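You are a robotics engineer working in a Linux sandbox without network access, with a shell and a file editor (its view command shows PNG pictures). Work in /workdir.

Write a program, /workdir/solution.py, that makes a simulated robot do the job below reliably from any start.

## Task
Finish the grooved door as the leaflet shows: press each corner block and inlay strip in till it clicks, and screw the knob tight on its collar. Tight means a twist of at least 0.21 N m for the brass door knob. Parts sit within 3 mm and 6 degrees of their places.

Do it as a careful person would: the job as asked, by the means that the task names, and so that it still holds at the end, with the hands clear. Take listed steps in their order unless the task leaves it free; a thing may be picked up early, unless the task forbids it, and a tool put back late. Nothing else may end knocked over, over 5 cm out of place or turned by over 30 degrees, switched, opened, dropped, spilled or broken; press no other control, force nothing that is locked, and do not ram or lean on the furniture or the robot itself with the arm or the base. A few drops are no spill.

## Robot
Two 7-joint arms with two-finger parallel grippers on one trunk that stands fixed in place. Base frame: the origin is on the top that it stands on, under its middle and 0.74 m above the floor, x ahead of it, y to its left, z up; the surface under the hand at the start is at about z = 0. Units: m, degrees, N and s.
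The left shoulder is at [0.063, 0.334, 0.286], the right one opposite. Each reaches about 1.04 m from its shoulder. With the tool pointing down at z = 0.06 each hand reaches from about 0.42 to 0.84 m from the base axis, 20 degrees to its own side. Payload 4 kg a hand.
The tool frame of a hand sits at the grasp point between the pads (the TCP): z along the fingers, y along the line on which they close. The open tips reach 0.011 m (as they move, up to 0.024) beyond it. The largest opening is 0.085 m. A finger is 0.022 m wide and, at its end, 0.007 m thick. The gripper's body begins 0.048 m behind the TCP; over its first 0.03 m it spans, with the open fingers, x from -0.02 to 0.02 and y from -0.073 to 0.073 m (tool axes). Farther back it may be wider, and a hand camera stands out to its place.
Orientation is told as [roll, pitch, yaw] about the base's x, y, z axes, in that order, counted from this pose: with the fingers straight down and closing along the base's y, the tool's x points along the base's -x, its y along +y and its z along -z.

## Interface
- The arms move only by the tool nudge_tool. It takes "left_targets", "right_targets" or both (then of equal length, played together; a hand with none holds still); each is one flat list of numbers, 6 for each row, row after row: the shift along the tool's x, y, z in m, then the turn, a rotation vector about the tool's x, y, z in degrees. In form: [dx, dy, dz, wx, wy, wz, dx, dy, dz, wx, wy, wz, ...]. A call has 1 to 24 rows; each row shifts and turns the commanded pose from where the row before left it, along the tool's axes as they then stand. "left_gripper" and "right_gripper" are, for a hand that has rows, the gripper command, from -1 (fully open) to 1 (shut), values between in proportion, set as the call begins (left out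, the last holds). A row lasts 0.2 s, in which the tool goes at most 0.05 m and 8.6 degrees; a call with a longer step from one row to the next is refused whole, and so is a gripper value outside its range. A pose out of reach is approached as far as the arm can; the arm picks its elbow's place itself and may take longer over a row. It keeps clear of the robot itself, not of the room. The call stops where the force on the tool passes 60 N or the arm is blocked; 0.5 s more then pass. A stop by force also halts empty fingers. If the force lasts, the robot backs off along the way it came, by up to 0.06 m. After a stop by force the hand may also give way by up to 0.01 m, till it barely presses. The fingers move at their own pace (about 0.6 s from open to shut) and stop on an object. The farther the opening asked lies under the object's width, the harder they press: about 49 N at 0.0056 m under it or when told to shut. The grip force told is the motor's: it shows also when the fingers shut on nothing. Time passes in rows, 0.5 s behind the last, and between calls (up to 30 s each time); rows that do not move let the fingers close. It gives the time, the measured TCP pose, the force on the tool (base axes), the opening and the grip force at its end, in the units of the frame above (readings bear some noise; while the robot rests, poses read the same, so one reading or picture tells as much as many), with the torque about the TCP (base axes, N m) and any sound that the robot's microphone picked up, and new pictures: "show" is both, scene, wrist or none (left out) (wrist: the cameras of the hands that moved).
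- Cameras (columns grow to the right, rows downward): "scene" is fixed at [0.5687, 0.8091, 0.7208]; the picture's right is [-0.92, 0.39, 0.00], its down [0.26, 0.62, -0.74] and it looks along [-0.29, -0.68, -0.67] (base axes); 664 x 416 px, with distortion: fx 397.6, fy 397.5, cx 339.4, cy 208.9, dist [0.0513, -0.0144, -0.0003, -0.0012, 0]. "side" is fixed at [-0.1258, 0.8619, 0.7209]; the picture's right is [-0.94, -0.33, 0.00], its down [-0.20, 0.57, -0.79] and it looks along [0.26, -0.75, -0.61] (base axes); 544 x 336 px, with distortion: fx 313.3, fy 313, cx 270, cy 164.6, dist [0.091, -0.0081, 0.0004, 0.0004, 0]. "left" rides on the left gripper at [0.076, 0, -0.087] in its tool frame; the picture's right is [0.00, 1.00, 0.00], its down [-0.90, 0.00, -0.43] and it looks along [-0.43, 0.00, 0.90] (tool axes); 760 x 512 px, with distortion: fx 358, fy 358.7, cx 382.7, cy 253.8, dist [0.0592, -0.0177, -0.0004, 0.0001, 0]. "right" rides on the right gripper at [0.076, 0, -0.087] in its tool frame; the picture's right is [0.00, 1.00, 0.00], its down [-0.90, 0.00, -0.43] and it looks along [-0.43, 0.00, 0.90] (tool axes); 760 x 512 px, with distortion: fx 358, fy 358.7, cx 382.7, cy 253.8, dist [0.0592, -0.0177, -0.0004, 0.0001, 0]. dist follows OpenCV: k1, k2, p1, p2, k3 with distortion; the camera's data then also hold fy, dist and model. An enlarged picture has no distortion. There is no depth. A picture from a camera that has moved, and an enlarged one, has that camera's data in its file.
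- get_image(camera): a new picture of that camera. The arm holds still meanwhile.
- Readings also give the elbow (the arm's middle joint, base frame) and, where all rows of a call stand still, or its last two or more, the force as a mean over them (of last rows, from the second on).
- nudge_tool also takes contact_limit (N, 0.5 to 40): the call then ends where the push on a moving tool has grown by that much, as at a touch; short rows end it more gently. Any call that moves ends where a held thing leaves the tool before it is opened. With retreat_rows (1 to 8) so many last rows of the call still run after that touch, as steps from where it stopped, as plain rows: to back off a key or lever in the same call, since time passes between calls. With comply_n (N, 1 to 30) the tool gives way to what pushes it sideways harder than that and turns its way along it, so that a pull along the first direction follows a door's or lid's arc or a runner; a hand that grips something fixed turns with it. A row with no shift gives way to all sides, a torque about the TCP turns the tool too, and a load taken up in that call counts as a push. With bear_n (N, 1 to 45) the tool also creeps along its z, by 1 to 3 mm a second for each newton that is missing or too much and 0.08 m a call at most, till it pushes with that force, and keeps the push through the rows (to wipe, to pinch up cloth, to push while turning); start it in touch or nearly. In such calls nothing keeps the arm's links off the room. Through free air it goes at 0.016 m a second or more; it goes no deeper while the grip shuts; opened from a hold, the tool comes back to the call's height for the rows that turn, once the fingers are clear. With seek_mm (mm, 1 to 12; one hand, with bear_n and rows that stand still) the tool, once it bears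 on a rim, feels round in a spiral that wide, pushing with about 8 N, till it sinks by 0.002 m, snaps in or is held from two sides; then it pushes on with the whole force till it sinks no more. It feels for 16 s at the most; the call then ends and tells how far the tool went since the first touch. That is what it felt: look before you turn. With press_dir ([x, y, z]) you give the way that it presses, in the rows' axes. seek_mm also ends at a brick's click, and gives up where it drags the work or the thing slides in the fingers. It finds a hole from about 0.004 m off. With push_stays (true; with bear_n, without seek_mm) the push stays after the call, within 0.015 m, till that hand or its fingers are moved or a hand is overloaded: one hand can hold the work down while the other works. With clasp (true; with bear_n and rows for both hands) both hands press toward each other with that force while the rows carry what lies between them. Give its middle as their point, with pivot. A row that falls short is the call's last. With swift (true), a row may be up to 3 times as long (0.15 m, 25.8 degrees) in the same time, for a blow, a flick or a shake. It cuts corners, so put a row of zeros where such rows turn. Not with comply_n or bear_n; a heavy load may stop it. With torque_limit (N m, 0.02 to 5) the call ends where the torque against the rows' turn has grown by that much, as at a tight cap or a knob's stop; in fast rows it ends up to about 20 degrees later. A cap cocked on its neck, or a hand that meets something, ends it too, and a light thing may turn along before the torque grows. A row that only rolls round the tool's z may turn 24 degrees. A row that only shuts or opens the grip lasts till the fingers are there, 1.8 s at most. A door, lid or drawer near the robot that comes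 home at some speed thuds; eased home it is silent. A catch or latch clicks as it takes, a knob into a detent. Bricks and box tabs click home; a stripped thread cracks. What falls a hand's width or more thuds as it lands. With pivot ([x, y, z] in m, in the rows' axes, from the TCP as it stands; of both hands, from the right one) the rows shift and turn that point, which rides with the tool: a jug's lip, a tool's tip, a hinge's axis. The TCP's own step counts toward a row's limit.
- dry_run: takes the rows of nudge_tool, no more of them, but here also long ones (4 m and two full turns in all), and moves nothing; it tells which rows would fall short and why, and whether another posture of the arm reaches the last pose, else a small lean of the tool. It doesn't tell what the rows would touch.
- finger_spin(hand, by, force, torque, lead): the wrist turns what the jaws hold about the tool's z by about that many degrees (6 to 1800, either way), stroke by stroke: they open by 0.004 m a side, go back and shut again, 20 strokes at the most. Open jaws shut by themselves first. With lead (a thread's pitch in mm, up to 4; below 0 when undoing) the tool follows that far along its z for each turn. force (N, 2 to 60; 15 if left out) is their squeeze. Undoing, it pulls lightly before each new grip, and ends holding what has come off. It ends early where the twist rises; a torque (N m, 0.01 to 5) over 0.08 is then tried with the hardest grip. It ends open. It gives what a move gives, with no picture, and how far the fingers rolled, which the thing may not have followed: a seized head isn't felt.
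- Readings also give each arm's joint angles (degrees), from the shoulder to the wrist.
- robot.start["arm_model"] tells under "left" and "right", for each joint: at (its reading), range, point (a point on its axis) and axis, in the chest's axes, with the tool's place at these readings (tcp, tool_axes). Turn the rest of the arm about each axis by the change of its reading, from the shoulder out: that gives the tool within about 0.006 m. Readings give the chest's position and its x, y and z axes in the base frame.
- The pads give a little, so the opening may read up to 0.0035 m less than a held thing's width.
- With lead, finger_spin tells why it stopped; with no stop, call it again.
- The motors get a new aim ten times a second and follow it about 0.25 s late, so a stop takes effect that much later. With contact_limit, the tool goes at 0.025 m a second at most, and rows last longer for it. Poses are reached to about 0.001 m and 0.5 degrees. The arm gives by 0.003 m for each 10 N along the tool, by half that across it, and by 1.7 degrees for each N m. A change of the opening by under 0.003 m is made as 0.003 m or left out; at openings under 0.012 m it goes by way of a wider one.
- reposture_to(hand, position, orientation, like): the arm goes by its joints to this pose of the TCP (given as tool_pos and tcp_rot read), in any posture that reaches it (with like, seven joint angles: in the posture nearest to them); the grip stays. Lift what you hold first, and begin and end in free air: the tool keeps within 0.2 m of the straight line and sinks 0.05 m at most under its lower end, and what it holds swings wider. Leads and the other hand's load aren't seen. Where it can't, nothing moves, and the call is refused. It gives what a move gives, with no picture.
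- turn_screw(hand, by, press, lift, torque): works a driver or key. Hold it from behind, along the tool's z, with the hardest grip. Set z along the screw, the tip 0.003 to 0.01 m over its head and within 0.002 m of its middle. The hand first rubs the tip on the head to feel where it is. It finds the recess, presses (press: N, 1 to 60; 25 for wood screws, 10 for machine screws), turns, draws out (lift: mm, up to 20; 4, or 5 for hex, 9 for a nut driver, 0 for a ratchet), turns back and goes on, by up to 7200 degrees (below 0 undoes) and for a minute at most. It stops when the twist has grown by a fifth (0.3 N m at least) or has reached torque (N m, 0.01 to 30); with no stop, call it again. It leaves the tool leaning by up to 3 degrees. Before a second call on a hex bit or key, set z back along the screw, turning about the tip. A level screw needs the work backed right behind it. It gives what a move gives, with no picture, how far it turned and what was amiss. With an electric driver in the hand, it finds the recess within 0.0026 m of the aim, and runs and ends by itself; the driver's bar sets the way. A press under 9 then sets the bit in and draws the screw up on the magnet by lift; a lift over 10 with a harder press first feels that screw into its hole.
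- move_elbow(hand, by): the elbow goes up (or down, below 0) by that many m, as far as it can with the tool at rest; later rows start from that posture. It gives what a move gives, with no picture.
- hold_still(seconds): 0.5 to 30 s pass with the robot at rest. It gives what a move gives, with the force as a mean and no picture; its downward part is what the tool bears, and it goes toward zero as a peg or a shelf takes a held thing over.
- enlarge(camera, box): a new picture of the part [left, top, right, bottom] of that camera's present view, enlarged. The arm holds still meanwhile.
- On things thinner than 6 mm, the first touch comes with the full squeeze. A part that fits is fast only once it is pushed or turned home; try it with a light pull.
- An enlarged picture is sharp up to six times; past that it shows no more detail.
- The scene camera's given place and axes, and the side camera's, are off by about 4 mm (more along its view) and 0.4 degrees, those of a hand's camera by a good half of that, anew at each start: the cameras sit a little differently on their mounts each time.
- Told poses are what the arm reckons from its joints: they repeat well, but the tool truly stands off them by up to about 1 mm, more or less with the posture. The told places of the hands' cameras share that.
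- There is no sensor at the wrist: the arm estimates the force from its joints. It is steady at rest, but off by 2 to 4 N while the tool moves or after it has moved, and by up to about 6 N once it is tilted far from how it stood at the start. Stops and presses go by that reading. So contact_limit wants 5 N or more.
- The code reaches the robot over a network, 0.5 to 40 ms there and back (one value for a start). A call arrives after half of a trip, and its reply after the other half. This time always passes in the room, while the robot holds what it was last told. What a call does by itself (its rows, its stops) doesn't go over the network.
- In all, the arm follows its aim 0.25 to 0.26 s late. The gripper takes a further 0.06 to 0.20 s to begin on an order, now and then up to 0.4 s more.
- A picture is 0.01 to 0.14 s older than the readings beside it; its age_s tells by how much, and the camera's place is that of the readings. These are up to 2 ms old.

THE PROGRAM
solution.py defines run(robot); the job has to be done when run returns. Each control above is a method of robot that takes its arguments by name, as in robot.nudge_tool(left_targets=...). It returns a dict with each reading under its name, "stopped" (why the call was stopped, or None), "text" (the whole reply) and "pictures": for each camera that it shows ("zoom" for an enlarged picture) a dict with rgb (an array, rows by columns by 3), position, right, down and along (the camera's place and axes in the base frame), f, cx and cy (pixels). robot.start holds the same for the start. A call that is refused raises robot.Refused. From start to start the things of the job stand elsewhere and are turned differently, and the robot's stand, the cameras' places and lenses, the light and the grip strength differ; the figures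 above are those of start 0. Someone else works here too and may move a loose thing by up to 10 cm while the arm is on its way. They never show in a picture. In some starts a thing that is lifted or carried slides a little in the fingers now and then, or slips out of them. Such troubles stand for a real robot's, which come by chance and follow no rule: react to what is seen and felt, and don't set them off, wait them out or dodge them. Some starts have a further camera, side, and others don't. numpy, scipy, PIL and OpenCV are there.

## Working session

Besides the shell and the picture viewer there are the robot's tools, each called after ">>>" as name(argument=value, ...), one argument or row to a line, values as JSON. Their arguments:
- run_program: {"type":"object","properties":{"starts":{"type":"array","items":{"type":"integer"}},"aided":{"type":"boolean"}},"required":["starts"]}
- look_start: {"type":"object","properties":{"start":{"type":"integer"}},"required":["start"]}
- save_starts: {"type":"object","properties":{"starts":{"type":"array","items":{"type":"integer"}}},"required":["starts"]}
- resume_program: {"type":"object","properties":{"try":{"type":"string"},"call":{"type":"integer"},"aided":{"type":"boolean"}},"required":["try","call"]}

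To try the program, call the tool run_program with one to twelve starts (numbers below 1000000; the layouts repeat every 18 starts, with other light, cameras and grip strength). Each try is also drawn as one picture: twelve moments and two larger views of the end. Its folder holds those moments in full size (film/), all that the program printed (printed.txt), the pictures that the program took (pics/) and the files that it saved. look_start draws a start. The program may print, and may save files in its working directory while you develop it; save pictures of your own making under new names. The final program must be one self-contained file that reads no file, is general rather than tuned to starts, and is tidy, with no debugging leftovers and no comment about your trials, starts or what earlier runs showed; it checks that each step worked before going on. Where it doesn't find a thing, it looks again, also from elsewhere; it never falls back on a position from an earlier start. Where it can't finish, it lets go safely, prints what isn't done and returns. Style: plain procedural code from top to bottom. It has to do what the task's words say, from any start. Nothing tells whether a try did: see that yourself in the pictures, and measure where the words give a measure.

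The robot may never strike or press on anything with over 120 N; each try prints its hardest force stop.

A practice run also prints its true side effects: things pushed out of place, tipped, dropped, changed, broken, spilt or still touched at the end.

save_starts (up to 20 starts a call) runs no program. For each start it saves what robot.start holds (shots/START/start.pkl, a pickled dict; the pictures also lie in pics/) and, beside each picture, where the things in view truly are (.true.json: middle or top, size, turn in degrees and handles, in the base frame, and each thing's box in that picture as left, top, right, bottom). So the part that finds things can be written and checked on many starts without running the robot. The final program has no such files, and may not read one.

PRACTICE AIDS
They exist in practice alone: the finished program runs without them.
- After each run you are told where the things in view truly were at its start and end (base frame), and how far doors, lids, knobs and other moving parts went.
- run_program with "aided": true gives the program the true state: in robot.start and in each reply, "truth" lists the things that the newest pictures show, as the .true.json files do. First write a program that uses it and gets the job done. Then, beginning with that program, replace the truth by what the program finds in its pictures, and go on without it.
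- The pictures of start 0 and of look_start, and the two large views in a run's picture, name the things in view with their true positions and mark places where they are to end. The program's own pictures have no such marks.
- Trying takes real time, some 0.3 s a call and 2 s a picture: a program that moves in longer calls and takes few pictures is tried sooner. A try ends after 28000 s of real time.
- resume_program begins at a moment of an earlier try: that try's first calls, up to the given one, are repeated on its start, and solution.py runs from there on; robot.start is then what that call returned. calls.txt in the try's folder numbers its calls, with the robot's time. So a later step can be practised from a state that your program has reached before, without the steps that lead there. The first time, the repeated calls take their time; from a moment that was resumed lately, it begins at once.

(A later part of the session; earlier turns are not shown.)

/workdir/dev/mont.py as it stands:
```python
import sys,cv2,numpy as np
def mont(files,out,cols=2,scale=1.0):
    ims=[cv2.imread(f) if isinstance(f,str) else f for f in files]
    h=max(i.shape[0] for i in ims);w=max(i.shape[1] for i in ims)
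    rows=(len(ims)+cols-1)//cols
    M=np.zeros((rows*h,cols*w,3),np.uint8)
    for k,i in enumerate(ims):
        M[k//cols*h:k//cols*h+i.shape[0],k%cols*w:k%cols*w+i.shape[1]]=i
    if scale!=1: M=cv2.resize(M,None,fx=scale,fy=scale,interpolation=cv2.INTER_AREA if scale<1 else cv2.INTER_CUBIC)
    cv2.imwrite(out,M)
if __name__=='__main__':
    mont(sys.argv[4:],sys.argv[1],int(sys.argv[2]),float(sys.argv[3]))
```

```bash
cd /workdir; cat dev/src/70_* dev/src/80_* dev/src/90_*; cat dev/build.sh
```

```text
# ---------------------------------------------------------------- putting parts in their seats

# How far above its seat a part first meets the door, its neighbours or the stud, and how far above it it comes to rest.
MEETS = {"block": TENON, "collar": STUD_TOP - DOOR_TOP, "knob": 0.010, **{kind: 0.010 for kind in STRIP_LENGTH}}
RESTS_AT = {"block": 0.0012, "collar": 0.0, "knob": 0.0064, **{kind: 0.0018 for kind in STRIP_LENGTH}}


def see_door(view, held=()):
    """The door's pose as a close view of it and its blocks shows it; the pose known so far if the view shows too little."""
    heads = [place(seat, SHAPES[kind].pieces[0]) for kind, seat in SEATS[:S.done] if kind == "block"]
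    others = solids_of(part for part in seated_parts() if part.kind != "block")
    result = fit(make_shape(*heads, lines=DOOR_LINES, spacing=0.003, most=30), S.door, [view],
                 [0.003, 0.003, 0.002, 0.4, 0.4, 0.7], [0.002, 0.001, 0.0005, 0.00025], None, others + list(held))
    if result.share < 0.5 or result.count < 20:
        return S.door
    S.door = shift(*result.pose[:2, 3]) @ turn(Z, heading(result.pose[:3, 0]))
    return result.pose


def aim(hand, seat):
    """Measures the held part and the door with the same camera; gives the tool pose in which the part would be seated."""
    load = S.load[hand]
    view = measure_grip(hand)
    if view.focal[0] > 1.1 * S.lens[hand].focal[0]:
        view = look(hand)
    return see_door(view, moved(view.tool @ load.grip, SHAPES[load.kind].solids)) @ seat @ inv(load.grip)


def missed_seat(kind, seat):
    """Notes that a part is not in its seat and that the place needs a new look; gives the trouble to raise."""
    S.placed, S.lost_at = False, (S.door @ seat)[:3, 3]
    return Trouble("the %s is not in its seat" % kind)


def line_up(hand, seat):
    """Brings the held part to just above its seat; gives the tool pose in which it would be seated."""
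    above, goal = shift(0, 0, MEETS[S.load[hand].kind] + 0.004), aim(hand, seat)
    move(hand, shift(0, 0, 0.02) @ above @ goal)
    if feel_towards(hand, above @ goal, 0.005, 10) < 0.004:
        for share in (1.0, 0.5, 0.5):
            move_exactly(hand, above @ goal, 0.0004, 0.25)
            change = step_between(goal, aim(hand, seat))
            goal = goal @ twist(share * change)
            if norm(change[:3]) < 0.0008 and norm(change[3:]) < 1.5:
                break
        if norm(change[:3]) < 0.004 and norm(change[3:]) < 3:
            move_exactly(hand, above @ goal, 0.0004, 0.25)
            return goal
    raise missed_seat(S.load[hand].kind, seat)


def insert(hand, seat):
    """Lowers the held part into its seat until it rests, and lets it go."""
    kind = S.load[hand].kind

    def is_in():
        return S.snaps or tool_pose(hand)[2, 3] - goal[2, 3] < RESTS_AT[kind] + 0.0018

    for _ in range(2):
        goal = line_up(hand, seat)
        feel_towards(hand, shift(0, 0, RESTS_AT[kind] - 0.003) @ goal, 0.002, 12)
        if not is_in():
            nudge(hand, [np.zeros(6)] * 3, bear_n=10, seek_mm=3, press_dir=down_for(hand))
            check_load(hand)
        if is_in():
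            let_go(hand)
            rise(hand, 0.03)
            return
        rise(hand, MEETS[kind] + 0.03)
    raise missed_seat(kind, seat)


def see_on_stud(hand, kind, seat):
    """Where the collar or the knob sits on the stud, and how high above its seat."""
    shape = SHAPES[kind]
    door = see_door(look(hand), moved(S.door @ seat, shape.solids))
    guesses = [door @ seat @ shift(0, 0, height) for height in np.linspace(0, RESTS_AT[kind], 3)]
    result = best_fit(shape, guesses, [look(hand, place(guesses[1], shape.corners))], [0.0007, 0.0007, 0.003, 1, 1, 0],
                      [0.001, 0.0005, 0.00025], door, moved(door, [DOOR_SLAB]))
    if result.share < 0.45:
        raise missed_seat(kind, seat)
    return result.pose[:3, 3], step_between(door @ seat, result.pose)[2]


def check_collar(seat):
    post = plan_look((S.door @ seat)[:3, 3], 0.19, np.arange(0, 360, 45))
    if not post:
        raise Trouble("no camera can get a view of the stud")
    if see_on_stud(take_view(post), "collar", seat)[1] > 0.004:
        raise missed_seat("collar", seat)


def plan_press(point):
    """A posture for pressing down on a point with the tips of shut fingers."""
    choices = []
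    for tilt in (0, 15, -15, 30, -30):
        for hand, yaw in product(HANDS, range(0, 360, 30)):
            tool = tips_at(point, heading(-tool_pose(hand)[:3, 0]) + yaw, tilt)
            posture = best_posture(hand, [shift(0, 0, 0.025) @ tool, tool])
            if posture:
                posture.cost += abs(tilt) / 15 + reach_cost(hand, point) + is_parked(hand)
                choices.append(posture)
        if choices and cheapest(choices).cost < 2:
            break
    if not choices:
        raise Trouble("no way to press on the seat")
    return cheapest(choices)


def press(point):
    """Feels for a part's top at a point and presses there, harder and harder, until it clicks.

    Tells how far above the point the finger tips ended.
    """
    plan = plan_press(point)
    hand, flush = plan.hand, plan.poses[1]
    go_alone(plan)
    set_opening(hand, 0)
    feel_towards(hand, shift(0, 0, -0.0035) @ flush)
    if -0.002 < tool_pose(hand)[2, 3] - flush[2, 3] < 0.004:
        for force in (25, 35, 45):
            if not S.snaps:
                nudge(hand, [np.zeros(6)] * 5, bear_n=force, press_dir=down_for(hand))
        if not S.snaps:
            nudge(hand, [np.r_[down_for(hand), 0, 0, 0] * 0.001] * 4)
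    height = tool_pose(hand)[2, 3] - flush[2, 3]
    rise(hand, 0.05)
    return height


def press_home(kind, seat):
    """Presses a part that lies in its seat until it clicks and sits flush."""
    reach, heights = 0.35 * STRIP_LENGTH.get(kind, 0), []
    for along in (0, reach, -reach):
        heights.append(press(place(S.door @ seat, [along, 0, HEAD_TOP])))
        if S.snaps and abs(heights[-1]) < 0.0015:
            return
        if not S.snaps and not -0.002 < heights[-1] < 0.004:
            break
    if not S.snaps and np.abs(heights).max() > 0.0006:
        raise missed_seat(kind, seat)


# ---------------------------------------------------------------- the knob

THREAD_PITCH = 0.001
TIGHT = 0.4  # N m: over the 0.21 asked for by as much as the wrist's estimate may be off
KNOB_GRIP = SimpleNamespace(kind="knob", width=0.030)


def plan_stroke(knob):
    """The posture from which a hand can turn the knob far in one stroke, with its tool as upright as can be."""
    for tilt, sweep in ((0, 180), (0, 120), (15, 120), (15, 90), (22, 120), (22, 90), (30, 90), (30, 60)):
        choices = []
        for hand, yaw, side in product(HANDS, range(0, 360, 15), {tilt, -tilt}):
            grip = turn(Z, yaw) @ shift(0, 0, 0.021) @ DOWN @ turn(Y, side) @ shift(0, 0, 0.006 - tip_depth(KNOB_GRIP.width))
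            poses = [knob @ turn(Z, -angle) @ grip for angle in (0, -8, *range(15, sweep + 1, 15))]
            posture = best_posture(hand, [shift(0, 0, HOVER) @ poses[0]] + poses)
            if posture:
                posture.grip, posture.sweep = grip, sweep
                posture.cost += reach_cost(hand, knob[:3, 3])
                choices.append(posture)
        if choices:
            return cheapest(choices)
    raise Trouble("no way to turn the knob")


def turn_knob(plan, knob):
    """Turns the knob round the stud, stroke by stroke, until it withstands the twist through several small steps."""
    hand, stopped = plan.hand, False

    def row(degrees):
        return step_between(plan.grip, shift(0, 0, -THREAD_PITCH * degrees / 360) @ turn(Z, -degrees) @ plan.grip)

    def twist_in_step():
        nudge(hand, [row(3)])
        return S.reading[hand + "_ft_torque"][2]

    def turn_back():
        angle = (60 - heading((inv(knob) @ tool_pose(hand) @ inv(plan.grip))[:3, 0])) % 360 - 60
        move_through(hand, [knob @ turn(Z, -each) @ plan.grip for each in [*np.arange(angle - 8, -4, -8), -6]])
        move_exactly(hand, knob @ turn(Z, 6) @ plan.grip, 0.0008, 1)
        nudge(hand, [row(6)])

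    idle_twist = np.mean([twist_in_step() for _ in range(12)])
    for _ in range(8 + 2600 // plan.sweep):
        turn_back()
        close_on(hand, KNOB_GRIP)
        twists = []
        while stopped and len(twists) < 12:
            twists.append(twist_in_step() - idle_twist)
            if sum(twists[-6:]) / 6 > TIGHT:
                return
        stopped = nudge(hand, [row(7.5)] * int((plan.sweep - 3 * len(twists)) / 7.5), torque_limit=TIGHT)
        let_go(hand, 0.006)
    raise Trouble("the knob did not get tight")


def screw_tight(seat):
    """Screws the knob that sits on the stud down, and checks that it lies on its collar."""
    plan = plan_stroke(S.door @ seat)
    hand = plan.hand
    set_opening(hand, KNOB_GRIP.width + 0.016)
    go_alone(plan)
    middle, _ = see_on_stud(hand, "knob", seat)
    knob = shift(*(middle - (S.door @ seat)[:3, 3])[:2]) @ S.door @ seat
    move_exactly(hand, shift(0, 0, 0.028) @ knob @ plan.grip)
    if feel_towards(hand, knob @ plan.grip) > 0.0025:
        raise Trouble("the fingers met something on the way to the knob")
    try:
        turn_knob(plan, knob)
    finally:
        if S.load[hand]:
            let_go(hand, 0.006)
    rise(hand, HOVER)
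    if see_on_stud(hand, "knob", seat)[1] > 0.002:
        raise Trouble("the knob is not down on its collar")


# ---------------------------------------------------------------- the job

def holder():
    return next((hand for hand in HANDS if S.load[hand]), None)


def take_hold(kind, seat):
    """Picks a part of the kind up, or at least slides one to where it can be picked up."""
    part = find(kind, (S.door @ seat)[:3, 3])
    plan = plan_grasp(part, seat)
    if plan:
        pick_up(part, plan)
    else:
        drag(part, seat)


def fetch(kind, seat):
    """Gets a part of the kind into a hand that can seat it; gives the posture for doing so."""
    for _ in range(12):
        hand = holder()
        if not hand:
            take_hold(kind, seat)
        elif S.load[hand].mishaps >= 2:
            set_down(hand)
        else:
            measure_grip(hand)
            seating = plan_seating(hand, S.load[hand], seat)
            if seating:
                return seating
            handover = kind in STRIP_LENGTH and plan_handover(hand, seat)
            if handover:
                hand_over(handover)
            else:
                set_down(hand)
    raise Trouble("the %s could not be gripped for its seat" % kind)


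def fit_part(kind, seat):
    """Takes the next part to its seat, unless it has got there already, and makes it fast."""
    if holder() or not S.placed:
        S.placed = False
        seating = fetch(kind, seat)
        go_alone(seating)
        S.placed = True
        insert(seating.hand, seating.seat)
    if kind == "knob":
        screw_tight(seat)
    elif kind == "collar":
        check_collar(seat)
    else:
        press_home(kind, seat)


def persist(tries, step, *arguments):
    """Tries a step until it works, backing off after each mishap; tells whether it did."""
    for _ in range(tries):
        try:
            step(*arguments)
            return True
        except Trouble as trouble:
            print("Mishap: %s." % trouble)
            back_off()
    return False


def get_ready():
    """Learns where the cameras sit and where the door and everything round it lie."""
    for hand in HANDS:
        calibrate_camera(hand)
    if not locate_leaflet(locate_door(), 0.025):
        S.leaflet = moved(S.door, [LEAFLET_ZONE])
    S.parking = {hand: find_parking(hand) for hand in HANDS}
    survey()


def lay_aside():
    if holder():
        set_down(holder())


def lower_and_let_go(hand):
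    """Puts the held part down on whatever lies under it."""
    nudge(hand, rows_through(hand, [shift(0, 0, -tool_pose(hand)[2, 3]) @ tool_pose(hand)], 0.005), contact_limit=6)
    let_go(hand)
    rise(hand, HOVER)


def clear_hands():
    for hand in sorted(HANDS, key=is_parked):
        park(hand)


def run(robot):
    start = robot.start
    S.robot, S.reading, S.random = robot, start, np.random.default_rng(1)
    S.arms = {hand: read_arm(start, hand) for hand in HANDS}
    S.mount, S.load = dict.fromkeys(HANDS, CAMERA_MOUNT), dict.fromkeys(HANDS)
    S.lens = {hand: make_view(start["pictures"][hand], hand) for hand in HANDS}
    S.leaflet_pose, S.leaflet, S.boards = None, [], []
    S.loose, S.hunches, S.not_there, S.shunned, S.done, S.snaps = [], [], [], [], 0, 0
    if persist(2, get_ready):
        for kind, seat in SEATS:
            S.snaps, S.placed, S.lost_at = 0, False, None
            if not persist(12, fit_part, kind, seat):
                break
            S.done += 1
        if not persist(2, lay_aside) and holder():
            persist(1, lower_and_let_go, holder())
        persist(3, clear_hands)
    if S.done < len(SEATS):
        print("Not done: %s." % ", ".join(kind for kind, _ in SEATS[S.done:]))
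    else:
        print("The door is finished.")
#!/bin/bash
# build.sh            -> final solution.py ; build.sh dev [extra.py..] -> with hooks
cd /workdir
if [ -z "$1" ]; then cat dev/src/*.py > solution.py; else shift; (echo "import os; os.environ['OPENBLAS_NUM_THREADS']=os.environ['OMP_NUM_THREADS']='1'"; cat dev/src/*.py dev/hooks.py "$@") > solution.py; fi
python3 -m py_compile solution.py && wc -l solution.py; python3 -m pyflakes solution.py 2>/dev/null
```

```bash
cd /workdir; cat /tmp/a.py; cat dev/hooks.py; cat dev/off.py; ls runs/028_start210 | head -30; head -c 1500 runs/028_start210/log.txt
```

```text
exec(open('/workdir/dev/off.py').read())
Zs=[]
for d in sorted(glob.glob('runs/01[678]_start*')+glob.glob('runs/02[3789]_start*')):
    try: C=calls(d)
    except Exception: continue
    got=False; lastp=None; prev=None
    for i,(n,k,r) in enumerate(C):
        if 't' not in r: continue
        if "would meet" in r['text']:
            if not got: V(sorted(glob.glob(d+'/v*.pkl'))[-1]); got=True
            h='left' if 'left hand out' in r['text'] else 'right'; S.reading=r
            p=tool_pose(h)[:3,3]
            if lastp is None or norm(p-lastp)>0.01:
                c,rad=spheres(h,joints_of(h),finger_spheres(opening_of(h))); c=c[0]; outer=len(LINK_SPHERES)-4
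                w=norm(c[outer:,None]-c[None,:TRUNK_SPHERES],axis=-1)-rad[outer:,None]-rad[:TRUNK_SPHERES]
                a,b=np.unravel_index(w.argmin(),w.shape)
                mast=(distance_to(MAST,c[6:])-rad[6:]); 
                t,tr=spheres(OTHER[h],joints_of(OTHER[h]),finger_spheres(opening_of(OTHER[h]))); o=cdist(c,t[0])-rad[:,None]-tr
                print(d[5:],i,h,p.round(3),'self %.3f (%d,%d) mast %.3f other %.3f'%(w.min(),a-4,b,mast.min(),o.min()),r['text'].split('would meet')[1][:32])
            lastp=p
        if d[5:8] in ('027','028') and n=='nudge_tool' and prev is not None:
            for h in HANDS:
                if h+'_targets' in k and 0.009<prev[h+'_grip_width']<0.036 and prev[h+'_gripper_force']>10 and 'torque_limit' not in k:
                    S.reading=prev; P=tool_pose(h)
                    for row in np.reshape(k[h+'_targets'],(-1,6)):
                        P=P@twist(row); Zs.append((P[2,3],0.2,0))
        if d[5:8] in ('027','028') and n=='reposture_to':
            h=k['hand']
            if 0.009<prev[h+'_grip_width']<0.036 and prev[h+'_gripper_force']>10: Zs.append(((prev[h+'_tool_pos'][2]+r[h+'_tool_pos'][2])/2,r['t']-prev['t'],1))
        prev=r
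Zs=np.array(Zs)
for z in (0.1,0.13,0.15,0.18,0.2,0.25): print(z,'%.3f'%(Zs[Zs[:,0]>z,1].sum()/Zs[:,1].sum()),'of it repost %.3f'%((Zs[:,1]*Zs[:,2])[Zs[:,0]>z].sum()/Zs[:,1].sum()))


# ================= dev hooks (never in the final file) =================
import pickle, time, traceback, functools, sys
cv2.setNumThreads(1)
np.set_printoptions(precision=4, suppress=True, linewidth=200)
MM = np.array([1e3, 1e3, 1e3, 1, 1, 1])
DBG = SimpleNamespace(n=0, truth={}, tag='', calls=0, depth=0, stack=[])
CALLF = open('calls.pkl', 'wb'); LOGF = open('log.txt', 'a')
def log(*a): print('[%.0f #%d]' % (S.reading['t'], DBG.calls) + ' ' * DBG.depth, *a, file=LOGF, flush=True)
def notes(r=None):
    r = r or S.reading
    return [l[:200] for l in r['text'].split('\n') if not l.startswith(('t:', 'head pan', 'left_', 'right_', 'chest', 'stops so')) and 'joints allow' not in l]
def st(h, tag=''):
    r = S.reading; log(tag, r[h+'_tool_pos'], r[h+'_tcp_rot'], 'F', r[h+'_force'], 'T', r[h+'_ft_torque'], 'w', r[h+'_grip_width'])
def state():
    keep = {k: getattr(S, k, None) for k in ('door', 'mount', 'leaflet', 'leaflet_pose', 'boards', 'done', 'not_there', 'load', 'arms', 'parking', 'snaps')}
    keep['loose'] = [SimpleNamespace(**{a: b for a, b in vars(p).items() if a != 'view'}) for p in getattr(S, 'loose', [])]
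    return keep
def _trouble(self, *a):
    Exception.__init__(self, *a); self.told = 1; log('X', sys._getframe(1).f_code.co_name, 'TROUBLE', *a)
Trouble.__init__ = _trouble
_make_view = make_view
def make_view(picture, hand=None):
    v = _make_view(picture, hand)
    DBG.n += 1; v.n = DBG.n
    d = dict(picture); d['rgb'] = cv2.imencode('.png', np.asarray(picture['rgb'])[..., ::-1])[1]
    pickle.dump(dict(picture=d, hand=hand, reading={k: x for k, x in S.reading.items() if k != 'pictures'}, S=state(), tag='/'.join(DBG.stack), truth=DBG.truth, call=DBG.calls), open('v%03d.pkl' % DBG.n, 'wb'))
    return v
class Spy:
    def __init__(s, robot): s.r = robot; s.start = robot.start; s.Refused = robot.Refused
    def __getattr__(s, name):
        def call(**k):
            out = getattr(s.r, name)(**k)
            DBG.calls += 1
            pickle.dump((name, k, {a: b for a, b in out.items() if a not in ('pictures', 'truth')}), CALLF); CALLF.flush()
            if 'truth' in out and out.get('pictures'): DBG.truth = out['truth']
            if name not in ('get_image', 'enlarge', 'dry_run'):
                n = notes(out)
                if n: print('[%.0f #%d]   ! %s: %s' % (out['t'], DBG.calls, name, n), file=LOGF, flush=True)
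            return out
        return call
def brief(x):
    if isinstance(x, np.ndarray) and x.shape == (4, 4): return 'P(%s|%s)' % (np.round(x[:3, 3] * 1e3, 1), np.round(Rotation.from_matrix(x[:3, :3]).as_euler('xyz', degrees=True), 1))
    if isinstance(x, np.ndarray): return str((x * MM).round(2) if x.shape == (6,) else x.round(4))
    if isinstance(x, float): return '%.4f' % x
    if isinstance(x, SimpleNamespace):
        if hasattr(x, 'rgb'): return 'v%d' % x.n
        return '{' + ' '.join('%s=%s' % (k, brief(v.round() if k == 'joints' else v)) for k, v in vars(x).items() if k in ('hand', 'kind', 'pose', 'joints', 'cost', 'gap', 'load', 'grip', 'opening', 'share', 'count', 'giving', 'taking', 'merit', 'sweep')) + '}'
    if isinstance(x, (list, tuple)): return '[%d]' % len(x)
    return str(x)
def trace(name, args=True, enter=False, after=None):
    f = globals()[name]
    @functools.wraps(f)
    def g(*a, **k):
        t0 = time.process_time()
        if enter: log('>', name, *(brief(x) for x in a if args))
        DBG.stack.append(name); DBG.depth += enter
        try: r = f(*a, **k)
        except Trouble as e:
            DBG.stack.pop(); DBG.depth -= enter
            if not hasattr(e, 'told'): e.told = 1; log('X', name, 'TROUBLE', e)
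            raise
        DBG.stack.pop(); DBG.depth -= enter
        cpu = time.process_time() - t0
        if not enter or r is not None or after: log('<', name, *(brief(x) for x in a if args and not enter), '->', brief(r), after(r, *a) if after else '', '(cpu %.1f)' % cpu if cpu > 1 else '')
        return r
    globals()[name] = g
_fit = fit
def fit(*a, **k):
    r = _fit(*a, **k); DBG.fit = r; return r
_best_fit = best_fit
def best_fit(*a):
    r = _best_fit(*a); DBG.fit = r; return r
lastfit = lambda *a: 'share %.2f n %d v%d' % (DBG.fit.share, DBG.fit.count, DBG.n)
def tool_state(r, hand, *a):
    x = S.reading; return '%s F%s w%s' % (brief(tool_pose(hand)), x[hand + '_force'], x[hand + '_grip_width'])
for n in ('fit_part', 'pick_up', 'hand_over', 'set_down', 'insert', 'press_home', 'screw_tight', 'back_off', 'search_near', 'drag'):
    if n in globals(): trace(n, enter=True, args=n in ('fit_part', 'search_near'))
trace('survey', enter=True, after=lambda r: '%s boards %d ' % (brief(S.door), len(S.boards)) + ' '.join('%s%s' % (p.kind, middle_of(p)[:2].round(3)) for p in S.loose))
trace('examine', args=False, after=lambda r, p: brief(p) + ' v%d' % DBG.n)
trace('recognise', args=False)
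for n in ('plan_handover', 'find_door', 'plan_stroke', 'plan_laying'): trace(n, args=False)
_plan_grasp = plan_grasp
def plan_grasp(*a):
    r = _plan_grasp(*a)
    if not DBG.stack or DBG.stack[-1] not in ('plan_laying', 'drag'): log('< plan_grasp ->', brief(r))
    return r
trace('take_posture')
trace('calibrate_camera', after=lambda r, h: brief(step_between(CAMERA_MOUNT, S.mount[h])))
trace('see_load', args=False, after=lambda r, h, o, v: 'grip change %s %s' % (brief(step_between(tool_pose(o) @ S.load[o].grip, r)), lastfit()))
trace('see_door', args=False, after=lastfit); trace('see_on_stud', args=False, after=lambda r, *a: '%s %.1f %s' % (r[0], r[1] * 1e3, lastfit()))
trace('aim', args=False, after=lambda r, h, s: 'to go ' + brief(step_between(tool_pose(h), r)))
for n in ('feel_towards', 'close_on'): trace(n, args=False, after=tool_state)
trace('press', args=False)
_nudge = nudge
def nudge(hand, rows, **o):
    r = _nudge(hand, rows, **o)
    if 'bear_n' in o or 'torque_limit' in o: log('nudge', {a: b for a, b in o.items() if a != 'press_dir'}, tool_state(r, hand), 'T', S.reading[hand + '_ft_torque'])
    return r
_run = run
def run(robot):
    try: _run(Spy(robot))
    finally: log('END seated', S.done, 'cpu %.0f' % time.process_time())
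"""offline helpers: load the source parts and saved pictures"""
import glob,pickle,json,os,sys,time
for f in sorted(glob.glob('/workdir/dev/src/*.py')): exec(compile(open(f).read(),f,'exec'),globals())
np.set_printoptions(precision=4,suppress=True,linewidth=170)
sys.path.insert(0,'/workdir/dev')
from mont import mont
def L(f): return pickle.load(open(f,'rb'))
if 'tool_pose' not in globals():
    def tool_pose(h):
        T=shift(*S.reading[h+'_tool_pos']); T[:3,:3]=Rotation.from_euler('xyz',S.reading[h+'_tcp_rot'],degrees=True).as_matrix()@np.diag([-1.,1,-1]); return T
    def opening_of(h): return S.reading[h+'_grip_width']
S.mount={h:CAMERA_MOUNT for h in HANDS}; S.done=0; S.not_there=[]; S.hunches=[]; S.shunned=[]; S.leaflet_pose=None; S.random=np.random.default_rng(0)
def draw(view,items,scale=1,crop=None,blockers=()):
    im=np.ascontiguousarray(view.rgb[...,::-1]).astype(np.uint8); im=cv2.resize(im,None,fx=scale,fy=scale,interpolation=cv2.INTER_CUBIC)
    for k,(shape,pose) in enumerate(items):
        pts,_=visible_edges(shape,pose,view,view.blockers+list(blockers))
        for u,v in (project(view,pts)[0]+0.5)*scale-0.5: cv2.circle(im,(int(u*16),int(v*16)),20,[(0,0,255),(0,255,0),(255,0,0),(255,0,255)][k%4],-1,cv2.LINE_AA,4)
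    if crop is not None: im=im[int(crop[1]*scale):int(crop[3]*scale),int(crop[0]*scale):int(crop[2]*scale)]
    return im
def calls(d):
    out=[]
    with open(d+'/calls.pkl','rb') as f:
        while True:
            try: out.append(pickle.load(f))
            except EOFError: return out
def V(f):
    """view from a saved v*.pkl; sets S.reading/S.mount"""
    d=L(f); p=dict(d['picture']); p['rgb']=cv2.imdecode(p['rgb'],1)[...,::-1]
    S.reading=d['reading']
    for k,x in d['S'].items():
        if x is not None: setattr(S,k,x)
    if d['S'].get('seated') is not None: S.done=len(d['S']['seated'])
    v=make_view(p,d['hand']); v.tag=d['tag']; v.truth=d['truth']; v.reading=d['reading']; v.file=f
    return v
def views(d,tag=None):
    out=[]
    for f in sorted(glob.glob(d+'/v*.pkl')):
        t=L(f)['tag']; t=t if isinstance(t,str) else t[0]
        if tag is None or t==tag: out.append(V(f))
    return out
SURVEYS=sorted(glob.glob('/workdir/runs/00[678]_start*'),key=lambda d:int(d.split('start')[-1]))
KIND={'corner block':'block','long inlay strip':'long strip','short inlay strip':'short strip','brass inlay strip':'brass strip','knob collar':'collar','brass door knob':'knob','leaflet':'leaflet','grooved laminate door':'door','short strip board':'short board','long strip board':'long board'}
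def all_truth(d):
    T={}
    for f in sorted(glob.glob(d+'/v*.pkl')):
        for t in L(f)['truth']: T[(t['name'],tuple(np.round(t['centre'][:2],2)))]=dict(t,kind=KIND[t['name']])
    out=[]
    for t in T.values():
        if not any(o['kind']==t['kind'] and norm(np.subtract(o['centre'],t['centre']))<0.005 for o in out): out.append(t)
    return out
cv2.setNumThreads(1)
_st=L('/workdir/shots/0/start.pkl')
S.lens={h:SimpleNamespace(rgb=np.zeros((512,760,3)),focal=np.array([358.,358.]),centre=np.array([380.,256.]),distortion=np.array([0.05,-0.017,0,0,0])) for h in HANDS}
calls.pkl
calls.txt
film
film.png
log.txt
printed.txt
solution.py
v001.pkl
v002.pkl
v003.pkl
v004.pkl
v005.pkl
v006.pkl
v007.pkl
v008.pkl
v009.pkl
v010.pkl
v011.pkl
v012.pkl
v013.pkl
v014.pkl
v015.pkl
v016.pkl
v017.pkl
v018.pkl
v019.pkl
v020.pkl
v021.pkl
v022.pkl
v023.pkl
[0 #1] < calibrate_camera left -> None [ 0.14  0.55  5.26  0.   -0.   -0.  ] 
[0 #2] < calibrate_camera right -> None [-0.46 -0.26  2.99  0.   -0.   -0.  ] 
[0 #6] < find_door -> P([330.4 151.   -0. ]|[ 0.  -0.  -0.1])  
[0 #6] > survey
[39 #23]  < take_posture right [ 25.7869  21.1667 -14.2     82.3371  -1.0733  73.3849  59.1768] -> None  
[42 #24]  < take_posture right [ 64.2737   9.6334   0.      97.4743 -14.7466  77.5698 109.9535] -> None  
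[46 #27] < survey -> None P([330.4 150.4   0. ]|[ 0.  0. -0.]) boards 2 long strip[0.216 0.579] knob[ 0.262 -0.217] block[0.13  0.101] long strip[0.328 0.41 ] block[ 0.5   -0.059] block[ 0.592 -0.253] block[ 0.352 -0.379] brass strip[0.26  0.371] collar[ 0.346 -0.271] short strip[ 0.418 -0.265] short strip[ 0.17  -0.221] (cpu 11.3)
[46 #27] > fit_part block P([  68. -120.   12.]|[0. 0. 0.])
[59 #29]  < recognise -> {pose=P([493.  -58.3   1.2]|[28.9 10.6 66.6]) share=0.9491 count=143 kind=block}  (cpu 3.1)
[59 #29]  < recognise -> {pose=P([481.9 -47.4   9.7]|[75.4 -4.3 69.9]) share=0.3570 count=97 kind=knob}  (cpu 1.3)
[68 #30]  < take_posture right [ 22.3881  23.4331  11.55   104.4021  -8.65    54.1147  44.1119] -> None  
[71 #31]  < take_posture right [ -0.2238   7.1663   0.     120.9042   0.      51.9295   0.2238] -> None  
[77 #33]  < recognise -> {pose=P([494.3 -58.3   3.1]|[ 12.3 -24.8 151.6]) share=0.7678 count=286 kind=block}  (cpu 6.0)
[77 #33]  < recognise -> {pose=P([495.5 -50.8 -15.3]|[22.3  3.1 14.8]) share=0.3624 count=171
```

```bash
cd /workdir; cat dev/src/50_* dev/src/52_*
```

```text
# ---------------------------------------------------------------- pictures and fitting shapes to them

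CELL = 0.002


def make_view(picture, hand=None):
    """A picture with its camera's pose, ready for measuring."""
    camera = np.eye(4)
    camera[:3] = np.column_stack([picture[key] for key in ("right", "down", "along", "position")])
    camera[:3, :3] = Rotation.from_matrix(camera[:3, :3]).as_matrix()
    rgb = np.asarray(picture["rgb"], np.float32)
    view = SimpleNamespace(rgb=rgb, tone=cv2.GaussianBlur(np.log(rgb + 30), (0, 0), 0.8), camera=camera, hand=hand,
                           focal=np.array([picture["f"], picture.get("fy", picture["f"])]),
                           centre=np.array([picture["cx"], picture["cy"]]) - 0.5,
                           distortion=np.array(picture.get("dist", np.zeros(5)), float))
    if hand:
        view.tool = tool_pose(hand)
        view.camera = view.tool @ S.mount[hand]
        own = arm_solids(hand)
        view.blockers = own[:2] + own[4:] + arm_solids(OTHER[hand]) + MAST
    else:
        view.blockers = arm_solids("left") + arm_solids("right") + MAST
    view.eye = view.camera[:3, 3]
    return view


def project(view, points):
    """Pixels and depths of points."""
    local = (points - view.eye) @ view.camera[:3, :3]
    depth = np.maximum(local[..., 2], 1e-3)
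    x, y = np.clip(local[..., 0] / depth, -2, 2), np.clip(local[..., 1] / depth, -2, 2)
    k1, k2, p1, p2, _ = view.distortion
    r2 = np.minimum(x * x + y * y, 2.5)
    radial = 1 + k1 * r2 + k2 * r2 * r2
    bent = np.stack([x * radial + 2 * p1 * x * y + p2 * (r2 + 2 * x * x),
                     y * radial + 2 * p2 * x * y + p1 * (r2 + 2 * y * y)], -1)
    return bent * view.focal + view.centre, depth


def in_picture(view, pixels, border=3):
    return ((pixels > border) & (pixels < np.array(view.rgb.shape[1::-1]) - 1 - border)).all(-1)


def sample(image, pixels):
    flat = pixels.reshape(len(pixels), -1, 2).astype(np.float32)
    values = cv2.remap(image, flat, None, cv2.INTER_LINEAR, borderMode=cv2.BORDER_REPLICATE)
    return values.reshape(pixels.shape[:-1] + image.shape[2:])


def visible_edges(shape, pose, view, blockers):
    """Points and directions of the shape's edges that the view can show."""
    eye = place(inv(pose), view.eye)
    sight = eye - shape.points
    front, next_front = (shape.faces * sight).sum(1) > 0, (shape.next_faces * sight).sum(1) > 0
    points = place(pose, shape.points)
    keep = np.where(shape.smooth, front != next_front, front | next_front) & in_picture(view, project(view, points)[0])
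    keep[keep] = ~hidden(shape.solids, shape.points[keep], eye, -5e-5)
    keep[keep] = ~hidden(blockers, points[keep], view.eye, 3e-4)
    return points[keep], shape.tangents[keep] @ pose[:3, :3].T


def nearby_edges(view, points, tangents, reach, count=6):
    """Searches across each model edge for edges in the picture.

    Gives the direction of the search in space, the offsets and strengths of what was found, and a pixel's size.
    """
    pixels, depth = project(view, points)
    along = project(view, points + 1e-4 * tangents)[0] - pixels
    along /= norm(along, axis=1, keepdims=True) + 1e-12
    across = along[:, ::-1] * [-1, 1]
    pixel_size = depth / view.focal[0]
    span = int(np.clip(reach / np.median(pixel_size), 4, 70))
    grid = (pixels[:, None, None] + np.arange(-span, span + 1)[:, None, None] * across[:, None, None]
            + np.array([-3, -1.5, 0, 1.5, 3])[:, None] * along[:, None, None])
    tones = sample(view.tone, grid)
    profile = tones.mean(2)
    slope = norm(profile[:, 2:] - profile[:, :-2], axis=-1) / 2
    slant = norm(tones[:, 1:-1, -1] - tones[:, 1:-1, 0], axis=-1) / 6
    before, peak, after = slope[:, :-2], slope[:, 1:-1], slope[:, 2:]
    sharpness = np.where((peak > before) & (peak >= after), np.maximum(peak - slant[:, 1:-1], 0), 0)
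    offsets = np.arange(2 - span, span - 1) + np.clip((before - after) / (2 * (before - 2 * peak + after) - 1e-9), -1, 1)
    best = np.argsort(-sharpness, 1)[:, :count]
    pad = ((0, 0), (0, count - best.shape[1]))
    sharpness = np.pad(np.take_along_axis(sharpness, best, 1), pad)
    offsets = np.pad(np.take_along_axis(offsets, best, 1), pad) * pixel_size[:, None]
    slope_of_ray = (((pixels - view.centre) / view.focal) * across).sum(1)
    direction = np.c_[across, -slope_of_ray] @ view.camera[:3, :3].T
    return direction, offsets, sharpness ** 2 / (sharpness ** 2 + 0.018 ** 2), pixel_size


def fit(shape, pose, views, spread, blurs, axes=None, blockers=()):
    """Moves a shape until its edges lie on edges in the views.

    spread holds the first guess's uncertainty in shifts along and turns about the axes; blurs are the stages'
    tolerances, from coarse to fine. The result tells the pose, which share of the visible edges was found, and a
    score that grows with what was found and falls with what was missed.
    """
    axes = np.eye(3) if axes is None else axes[:3, :3]
    spread = np.maximum(np.r_[spread[:3], np.radians(spread[3:])], 1e-7)
    total = np.zeros(6)
    random = np.random.default_rng(0)
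    for blur in blurs:
        middle = place(pose, shape.middle)
        found = []
        for view in views:
            points, tangents = visible_edges(shape, pose, view, view.blockers + list(blockers))
            if len(points):
                direction, *rest = nearby_edges(view, points, tangents, 5 * blur)
                found.append((np.c_[direction @ axes, np.cross(points - middle, direction) @ axes], *rest))
        if sum(len(each[0]) for each in found) < 8:
            return SimpleNamespace(pose=pose, share=0.0, score=0.0, count=0)
        lever, offsets, strength, pixel_size = (np.concatenate(each) for each in zip(*found))
        width = np.maximum(blur, 0.7 * pixel_size)[:, None]

        def closeness(expected):
            return strength * np.exp(-0.5 * ((offsets - expected[..., None]) / width) ** 2)

        trials = random.normal(size=(150, 6)) * np.minimum(spread, 2 * blur / (np.abs(lever).max(0) + 1e-9))
        trials[0] = 0
        merit = closeness(trials @ lever.T).max(-1).sum(1) - (((trials + total) / spread) ** 2).sum(1)
        step = trials[merit.argmax()]
        for _ in range(5):
            weights = closeness(lever @ step) ** 2
            aim = (weights * offsets).sum(1) / (weights.sum(1) + 1e-9)
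            trust = np.sqrt(weights.max(1)) / width[:, 0] ** 2
            step = np.linalg.solve(lever.T @ (lever * trust[:, None]) + np.diag(2 / spread ** 2),
                                   lever.T @ (trust * aim) - 2 * total / spread ** 2)
        total += step
        pose = shift(*(middle + axes @ step[:3])) @ turn(axes @ np.degrees(step[3:]), 1.0) @ shift(*-middle) @ pose
    support = closeness(lever @ step).max(-1)
    return SimpleNamespace(pose=pose, share=support.mean(), score=(support - 0.3).sum(), count=len(support))


def best_fit(shape, guesses, *arguments):
    return max((fit(shape, guess, *arguments) for guess in guesses), key=lambda result: result.score)


def slope_map(views, area, height, colour):
    """Which way a colour grows across a level area, as the views show it together; views from above count most."""
    xs, ys = (np.arange(low, high, CELL) for low, high in area)
    points = np.stack(np.broadcast_arrays(xs[None], ys[:, None], height), -1)
    coarse = points[::4, ::4]
    slopes, weights = np.zeros((len(ys), len(xs), 2), np.float32), np.full((len(ys), len(xs), 1), 0.002, np.float32)
    for view in views:
        valid = in_picture(view, project(view, coarse)[0], 6)
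        valid[valid] = ~hidden(view.blockers + S.leaflet, coarse[valid], view.eye, 0.002)
        if valid.any():
            steepness = (view.eye[2] - height) / norm(view.eye - coarse, axis=-1)
            weight = (cv2.erode(valid.astype(np.uint8), np.ones((2, 2))) * steepness ** 8).repeat(4, 0).repeat(4, 1)
            plan = cv2.GaussianBlur(sample(view.tone @ np.float32(colour), project(view, points)[0]), (0, 0), 0.9)
            slope = np.stack(np.gradient(plan)[::-1], -1)
            weight = weight[:len(ys), :len(xs), None]
            slopes += weight * slope / np.sqrt((slope ** 2).sum(-1, keepdims=True) + 0.03 ** 2)
            weights += weight
    return slopes / weights


def match_outline(views, area, height, colour, size, yaws, count=1):
    """The places in an area where a rectangle (two sizes) or a disc (one) stands out by its colour, the best first."""
    if len(size) == 1:
        sides = [(normal, [normal * size[0] / 2]) for normal in lathe((0, 1), sides=16)]
    else:
        sides = [(sign * normal, (sign * normal / 2 + np.outer(np.linspace(-0.4, 0.4, samples), along)) * [*size, 0])
                 for sign in (-1, 1) for normal, along, samples in
                 ((X, Y, 3 + int(size[1] / 0.015)), (Y, X, 3 + int(size[0] / 0.015)))]
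    slopes = slope_map(views, area, height, colour)
    rows, columns = slopes.shape[:2]
    reach = int(norm(size) / 2 / CELL) + 2
    slope_x, slope_y = (np.pad(slopes[..., k], reach) for k in (0, 1))
    best, best_yaw = np.full((rows, columns), -1, np.float32), np.zeros((rows, columns))
    for yaw in yaws:
        response, turned = np.zeros_like(best), turn(Z, yaw)
        for normal, points in sides:
            inwards = -place(turned, normal) / len(points) / len(sides)
            rise = cv2.addWeighted(slope_x, inwards[0], slope_y, inwards[1], 0)
            for column, row, _ in np.round(place(turned, points) / CELL).astype(int) + reach:
                response += rise[row:row + rows, column:column + columns]
        best_yaw[response > best] = yaw
        best = np.maximum(best, response)
    matches = []
    for _ in range(count):
        row, column = np.unravel_index(best.argmax(), best.shape)
        pose = shift(area[0][0] + column * CELL, area[1][0] + row * CELL) @ turn(Z, best_yaw[row, column])
        matches.append(SimpleNamespace(pose=pose, height=height, response=float(best[row, column])))
        ends = place(pose, np.outer([-0.5, 0.5], X) * (size[0] - size[-1]))[:, :2] - [area[0][0], area[1][0]]
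        cv2.line(best, *np.round(ends / CELL).astype(int).tolist(), -1.0, int(1.3 * size[-1] / CELL))
    return matches


# ---------------------------------------------------------------- finding things in pictures

# Mixes of the red, green and blue tones that make a material stand out.
BRASS, SILVER, STEEL, BLUISH = (0.9, 0.5, -1), (-0.3, 0, 1.2), (-1.2, 0, 0.2), (-3, 0, 3)
DARK, LAMINATE = (-0.3, -0.4, -0.3), (1.5, -1.5, 0)
SILVER_KINDS = ("long strip", "short strip", "collar")

# How the parts look from above: the kind, a bonus for outlines that little else shares, the height of the outline
# on the table, its colour, size and turns.
OUTLINES = [("block", 0, 0.012, BRASS, (0.025, 0.025), np.arange(0, 90, 10)),
            ("block", -0.1, 0.014, BRASS, (0.021,), [0]),
            ("knob", 0, 0.022, BRASS, (0.031,), [0]),
            ("collar", 0, 0.006, STEEL, (0.035,), [0]),
            ("collar", 0, 0.007, BLUISH, (0.035,), [0]),
            ("long strip", 0.094, 0.011, SILVER, (0.215, 0.014), np.arange(0, 180, 2.5)),
            ("short strip", 0, 0.011, SILVER, (0.111, 0.014), np.arange(0, 180, 4)),
            ("brass strip", 0.035, 0.011, BRASS, (0.150, 0.014), np.arange(0, 180, 3))]

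# How well an outline has to match to be worth a close look, to be taken for a part, and to leave no doubt.
FAINT, LIKELY, SURE = 0.45, 0.68, 0.8


def tipped(degrees, directions):
    return [turn(Z, direction) @ turn(X, degrees) for direction in directions]


# The ways in which a part can lie: flat on the ground, the usual ways first, and last propped on something.
FINE, COARSE = np.arange(0, 360, 22.5), np.arange(0, 360, 45)
ANY_TIP = [pose for tip in (20, 45, 75, 105, 135, 160) for pose in tipped(tip, FINE if 20 < tip < 160 else COARSE)]
STRIP_RESTS = [[turn(X, roll) for roll in rolls] for rolls in ((0, 90, -90, 180), (62, -62), (0, 30, -30, 60, -60, 90, -90, 135, -135, 180))]
RESTS = {"block": [[np.eye(4), turn(X, 180)] + tipped(37, COARSE[::2]),
                   tipped(0, FINE[1:4]) + tipped(180, FINE[1:4]) + tipped(37, FINE) + tipped(90, FINE),
                   [pose @ turn(Z, about) for pose in ANY_TIP for about in (0, 30, 60)]],
         "knob": [[np.eye(4), turn(X, 180)], tipped(90, FINE), ANY_TIP],
         "collar": [[np.eye(4)], ANY_TIP[:len(ANY_TIP) // 2]],
         **{kind: STRIP_RESTS for kind in STRIP_LENGTH}}


def middle_of(part):
    return place(part.pose, SHAPES[part.kind].middle)


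def spine_of(part):
    """Points along the middle of a part."""
    along = np.outer(np.linspace(-0.5, 0.5, 21), X) * STRIP_LENGTH.get(part.kind, 0)
    return place(part.pose, SHAPES[part.kind].middle + along)


def overlap(part, other):
    return min(distance_to(solids_of([a]), spine_of(b)[1:-1]).min() for a, b in ((part, other), (other, part))) < 0.002


def times_missed(part):
    """How often a close look has found no such part at its place."""
    return sum(other.kind == part.kind and overlap(part, other) for other in S.not_there)


def still_needed(kind):
    return sum(each == kind for each, _ in SEATS[S.done:])


def ground_under(points, more=()):
    """The heights of the table, the boards, the door, its cleats or more solids at some places."""
    places, heights = np.atleast_2d(points)[:, :2], 0.0
    for planes in moved(S.door, [DOOR_SLAB] + CLEATS) + board_solids() + list(more):
        upward = planes[planes[:, 2] > 0.1]
        top = (-(places @ upward[:, :2].T + upward[:, 3]) / upward[:, 2]).min(1)
        heights = np.maximum(heights, top * (distance_to([planes], np.c_[places, top]) < 1e-6))
    return heights


def bridge(kind, middle, yaw):
    """The height under the middle and the pitch of a strip that lies across the highest things on both sides of it."""
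    along, fixed = np.linspace(0.05, 0.5, 20) * STRIP_LENGTH[kind], solids_of(seated_parts()) + moved(S.door, [STUD])
    behind, ahead = (ground_under(middle + side * np.outer(along, turn(Z, yaw)[:3, 0]), fixed) for side in (-1, 1))
    slopes = (ahead - behind[:, None]) / (along + along[:, None])
    heights = ahead - slopes * along
    return heights.max(), -np.degrees(np.arctan(slopes.flat[heights.argmax()]))


def resting_poses(kind, seen, yaw, rests, eye, propped=False):
    """Poses in which a part would lie on the ground, or stand in a slot, and show at the point seen from the eye."""
    shape, poses = SHAPES[kind], []
    ground, pitch = bridge(kind, seen, yaw) if propped and kind in STRIP_LENGTH else (ground_under(seen)[0], 0)
    for rest in rests:
        axes, heights = turn(Z, yaw) @ turn(Y, pitch) @ rest, place(rest, shape.corners)[:, 2]
        feet = [ground]
        if ground > 0 and rest[2, 2] > 0.99 and kind not in ("knob", "collar"):
            feet = [ground - TENON] + feet * bool(kind == "block" or ground > BOARD_TOP + 0.003)
        for foot in feet:
            spot = seen + (eye - seen) * (foot + 0.75 * np.ptp(heights) - seen[2]) / (eye[2] - seen[2])
            poses.append(shift(*(spot - place(axes, shape.middle))[:2], foot - heights.min()) @ axes)
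    return poses


def is_seated_part(kind, seen, yaw, eye):
    """Whether an outline seen from the eye is that of seated parts of the same metal."""
    points = seen + np.outer(np.linspace(-0.5, 0.5, 21), turn(Z, yaw)[:3, 0]) * STRIP_LENGTH.get(kind, 0)
    points += (eye - points) * (DOOR_TOP + 0.008 - seen[2]) / (eye[2] - seen[2])
    alike = [part for part in seated_parts() if (part.kind in SILVER_KINDS) == (kind in SILVER_KINDS)]
    return (distance_to(solids_of(alike), points) < 0.003).mean() > 0.5


def find_parts(views, area, known=()):
    """Roughly where the views show loose parts in an area, besides the known ones, and hunches of where else some might lie.

    Places at which a close look found nothing count for less.
    """
    candidates = []
    for (kind, bonus, height, colour, size, yaws), lift in product(OUTLINES, (0, 0.012, 0.024) if S.done else (0, 0.012)):
        for match in match_outline(views, area, height + lift, colour, size, yaws, 7) if still_needed(kind) else ():
            seen, yaw = match.pose[:3, 3] + (height + lift) * Z, heading(match.pose[:3, 0])
            eye = min((view.eye for view in views), key=lambda eye: norm(eye - seen))
            pose = resting_poses(kind, seen, yaw, [np.eye(4)], eye)[0]
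            merit = match.response + bonus - 3.5 * lift * (ground_under(seen)[0] == 0)
            part = SimpleNamespace(kind=kind, pose=pose, seen=seen, yaw=yaw, merit=merit, failures=0)
            if merit > FAINT and not is_seated_part(kind, seen, yaw, eye):
                part.merit -= 0.15 * times_missed(part)
                candidates.append(part)
    parts, hunches = [], []
    for part in sorted(candidates, key=lambda part: -part.merit):
        rivals = [other for other in hunches if other.kind == part.kind]
        counted = parts + list(known) * bool(part.merit < SURE)
        if not any(overlap(part, other) for other in parts + list(known) + rivals):
            if part.merit > LIKELY and sum(other.kind == part.kind for other in counted) < still_needed(part.kind):
                parts.append(part)
            elif len(rivals) < 3:
                hunches.append(part)
    return parts, hunches


def recognise(kind, part, views):
    """Fits a kind of part to close views of a roughly known one, trying the ways in which it can lie."""
    blockers = moved(S.door, [DOOR_SLAB]) + board_solids() + S.leaflet
    best = SimpleNamespace(share=0.0, score=-np.inf)
    for rests in RESTS[kind]:
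        propped = rests is RESTS[kind][-1]
        raised = [0.003 * len(views), 12, 12] if propped else [0.0003, 1.2, 1.2]
        result = best_fit(SHAPES[kind], resting_poses(kind, part.seen, part.yaw, rests, views[0].eye, propped), views,
                          [0.006, 0.004, *raised, 3 if kind in STRIP_LENGTH else 12],
                          [0.002, 0.001, 0.0005, 0.0005 if views[1:] else 0.00025], turn(Z, part.yaw), blockers)
        result.kind, result.propped = kind, propped
        has_room = distance_to(blockers, middle_of(result)[None])[0] > 0 and not any(overlap(result, other) for other in seated_parts())
        if has_room and result.score > best.score + 6 and result.share > best.share + 0.1 * propped:
            best = result
        if best.share > 0.7:
            break
    return best


def table_area():
    corners = place(S.door, box(TABLE_X, TABLE_Y, [0]))
    return np.column_stack([corners.min(0) + 0.01, corners.max(0) - 0.01])[:2]


def find_boards(views):
    """The two boards, one beyond each end of the door."""
    xs, (low, high) = table_area()
    found = {}
    for (kind, shape), (end, ys) in product(BOARDS.items(), enumerate([(low, S.door[1, 3] - 0.19), (S.door[1, 3] + 0.19, high)])):
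        match, = match_outline(views, (xs, ys), BOARD_TOP, DARK, np.ptp(shape.corners, axis=0)[:2],
                               heading(S.door[:3, 0]) + np.arange(-16, 17, 2))
        nearest = sorted(views, key=lambda view: norm(view.eye - match.pose[:3, 3]))[:4]
        best = match
        for offsets in (np.outer(np.arange(-0.024, 0.025, 0.008), Y), np.outer(np.arange(-0.008, 0.009, 0.004), X)):
            best = best_fit(shape, [best.pose @ shift(*offset) for offset in offsets], nearest,
                            [0.004, 0.004, 0, 0, 0, 1.5], [0.0015, 0.0007])
        found[kind, end] = best
        found[kind, end].kind = kind
    pairs = [[found[kind, end] for kind, end in zip(BOARDS, ends)] for ends in ((0, 1), (1, 0))]
    return [board for board in max(pairs, key=lambda pair: pair[0].share + pair[1].share) if board.share > 0.3]


def find_door(views):
    """The door's pose, or None."""
    match, = match_outline(views, ((-0.1, 0.75), (-0.65, 0.65)), DOOR_TOP, LAMINATE, (0.216, 0.38), np.arange(-30, 31, 2))
    result = fit(DOOR, match.pose, views, [0.006, 0.006, 0, 0, 0, 2], [0.003, 0.002, 0.001])
    return result.pose if match.response > 0.22 and match.response + result.share > 0.7 else None


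def find_leaflet(views, guess=None):
    """The leaflet's pose, close to a guess or anywhere behind the door, found by its white margin; or None."""
    guess, (depth, width, angle) = (S.door @ shift(0.195), (0.085, 0.2, 12)) if guess is None else (guess, (0.025, 0.035, 2))
    poses = [guess @ turn(Z, yaw) for yaw in range(-angle, angle + 1, 2)]
    places = box(np.arange(-depth, depth, 0.005), np.arange(-width, width, 0.008), [0]) @ guess[:3, :3].T
    rim = LEAFLET.points[::4]
    inwards = np.cross(LEAFLET.tangents[::4], np.cross(*np.diff(LEAFLET_FACE[:3], axis=0)))
    inwards *= 0.005 / norm(inwards, axis=1, keepdims=True)
    merit = np.zeros((len(poses), len(places))) - 0.3 * norm(places, axis=1)
    for view, (index, pose) in product(views, enumerate(poses)):
        inner, outer = (project(view, place(pose, rim + side * inwards) + places[:, None])[0] for side in (1, -1))
        contrast = (sample(view.tone, inner) - sample(view.tone, outer)).min(-1)
        merit[index] += (np.tanh(np.maximum(contrast, 0) / 0.3) * in_picture(view, inner) * in_picture(view, outer)).mean(1)
    index, spot = np.unravel_index(merit.argmax(), merit.shape)
    result = fit(LEAFLET, shift(*places[spot]) @ poses[index], views, [0.004, 0.006, 0, 0, 0, 1.5], [0.002, 0.001])
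    sides = fit(LEAFLET_SIDES, result.pose, views, [0] * 6, [0.001])
    return result.pose if result.share > 0.3 and sides.share * sides.count > 10 else None
```

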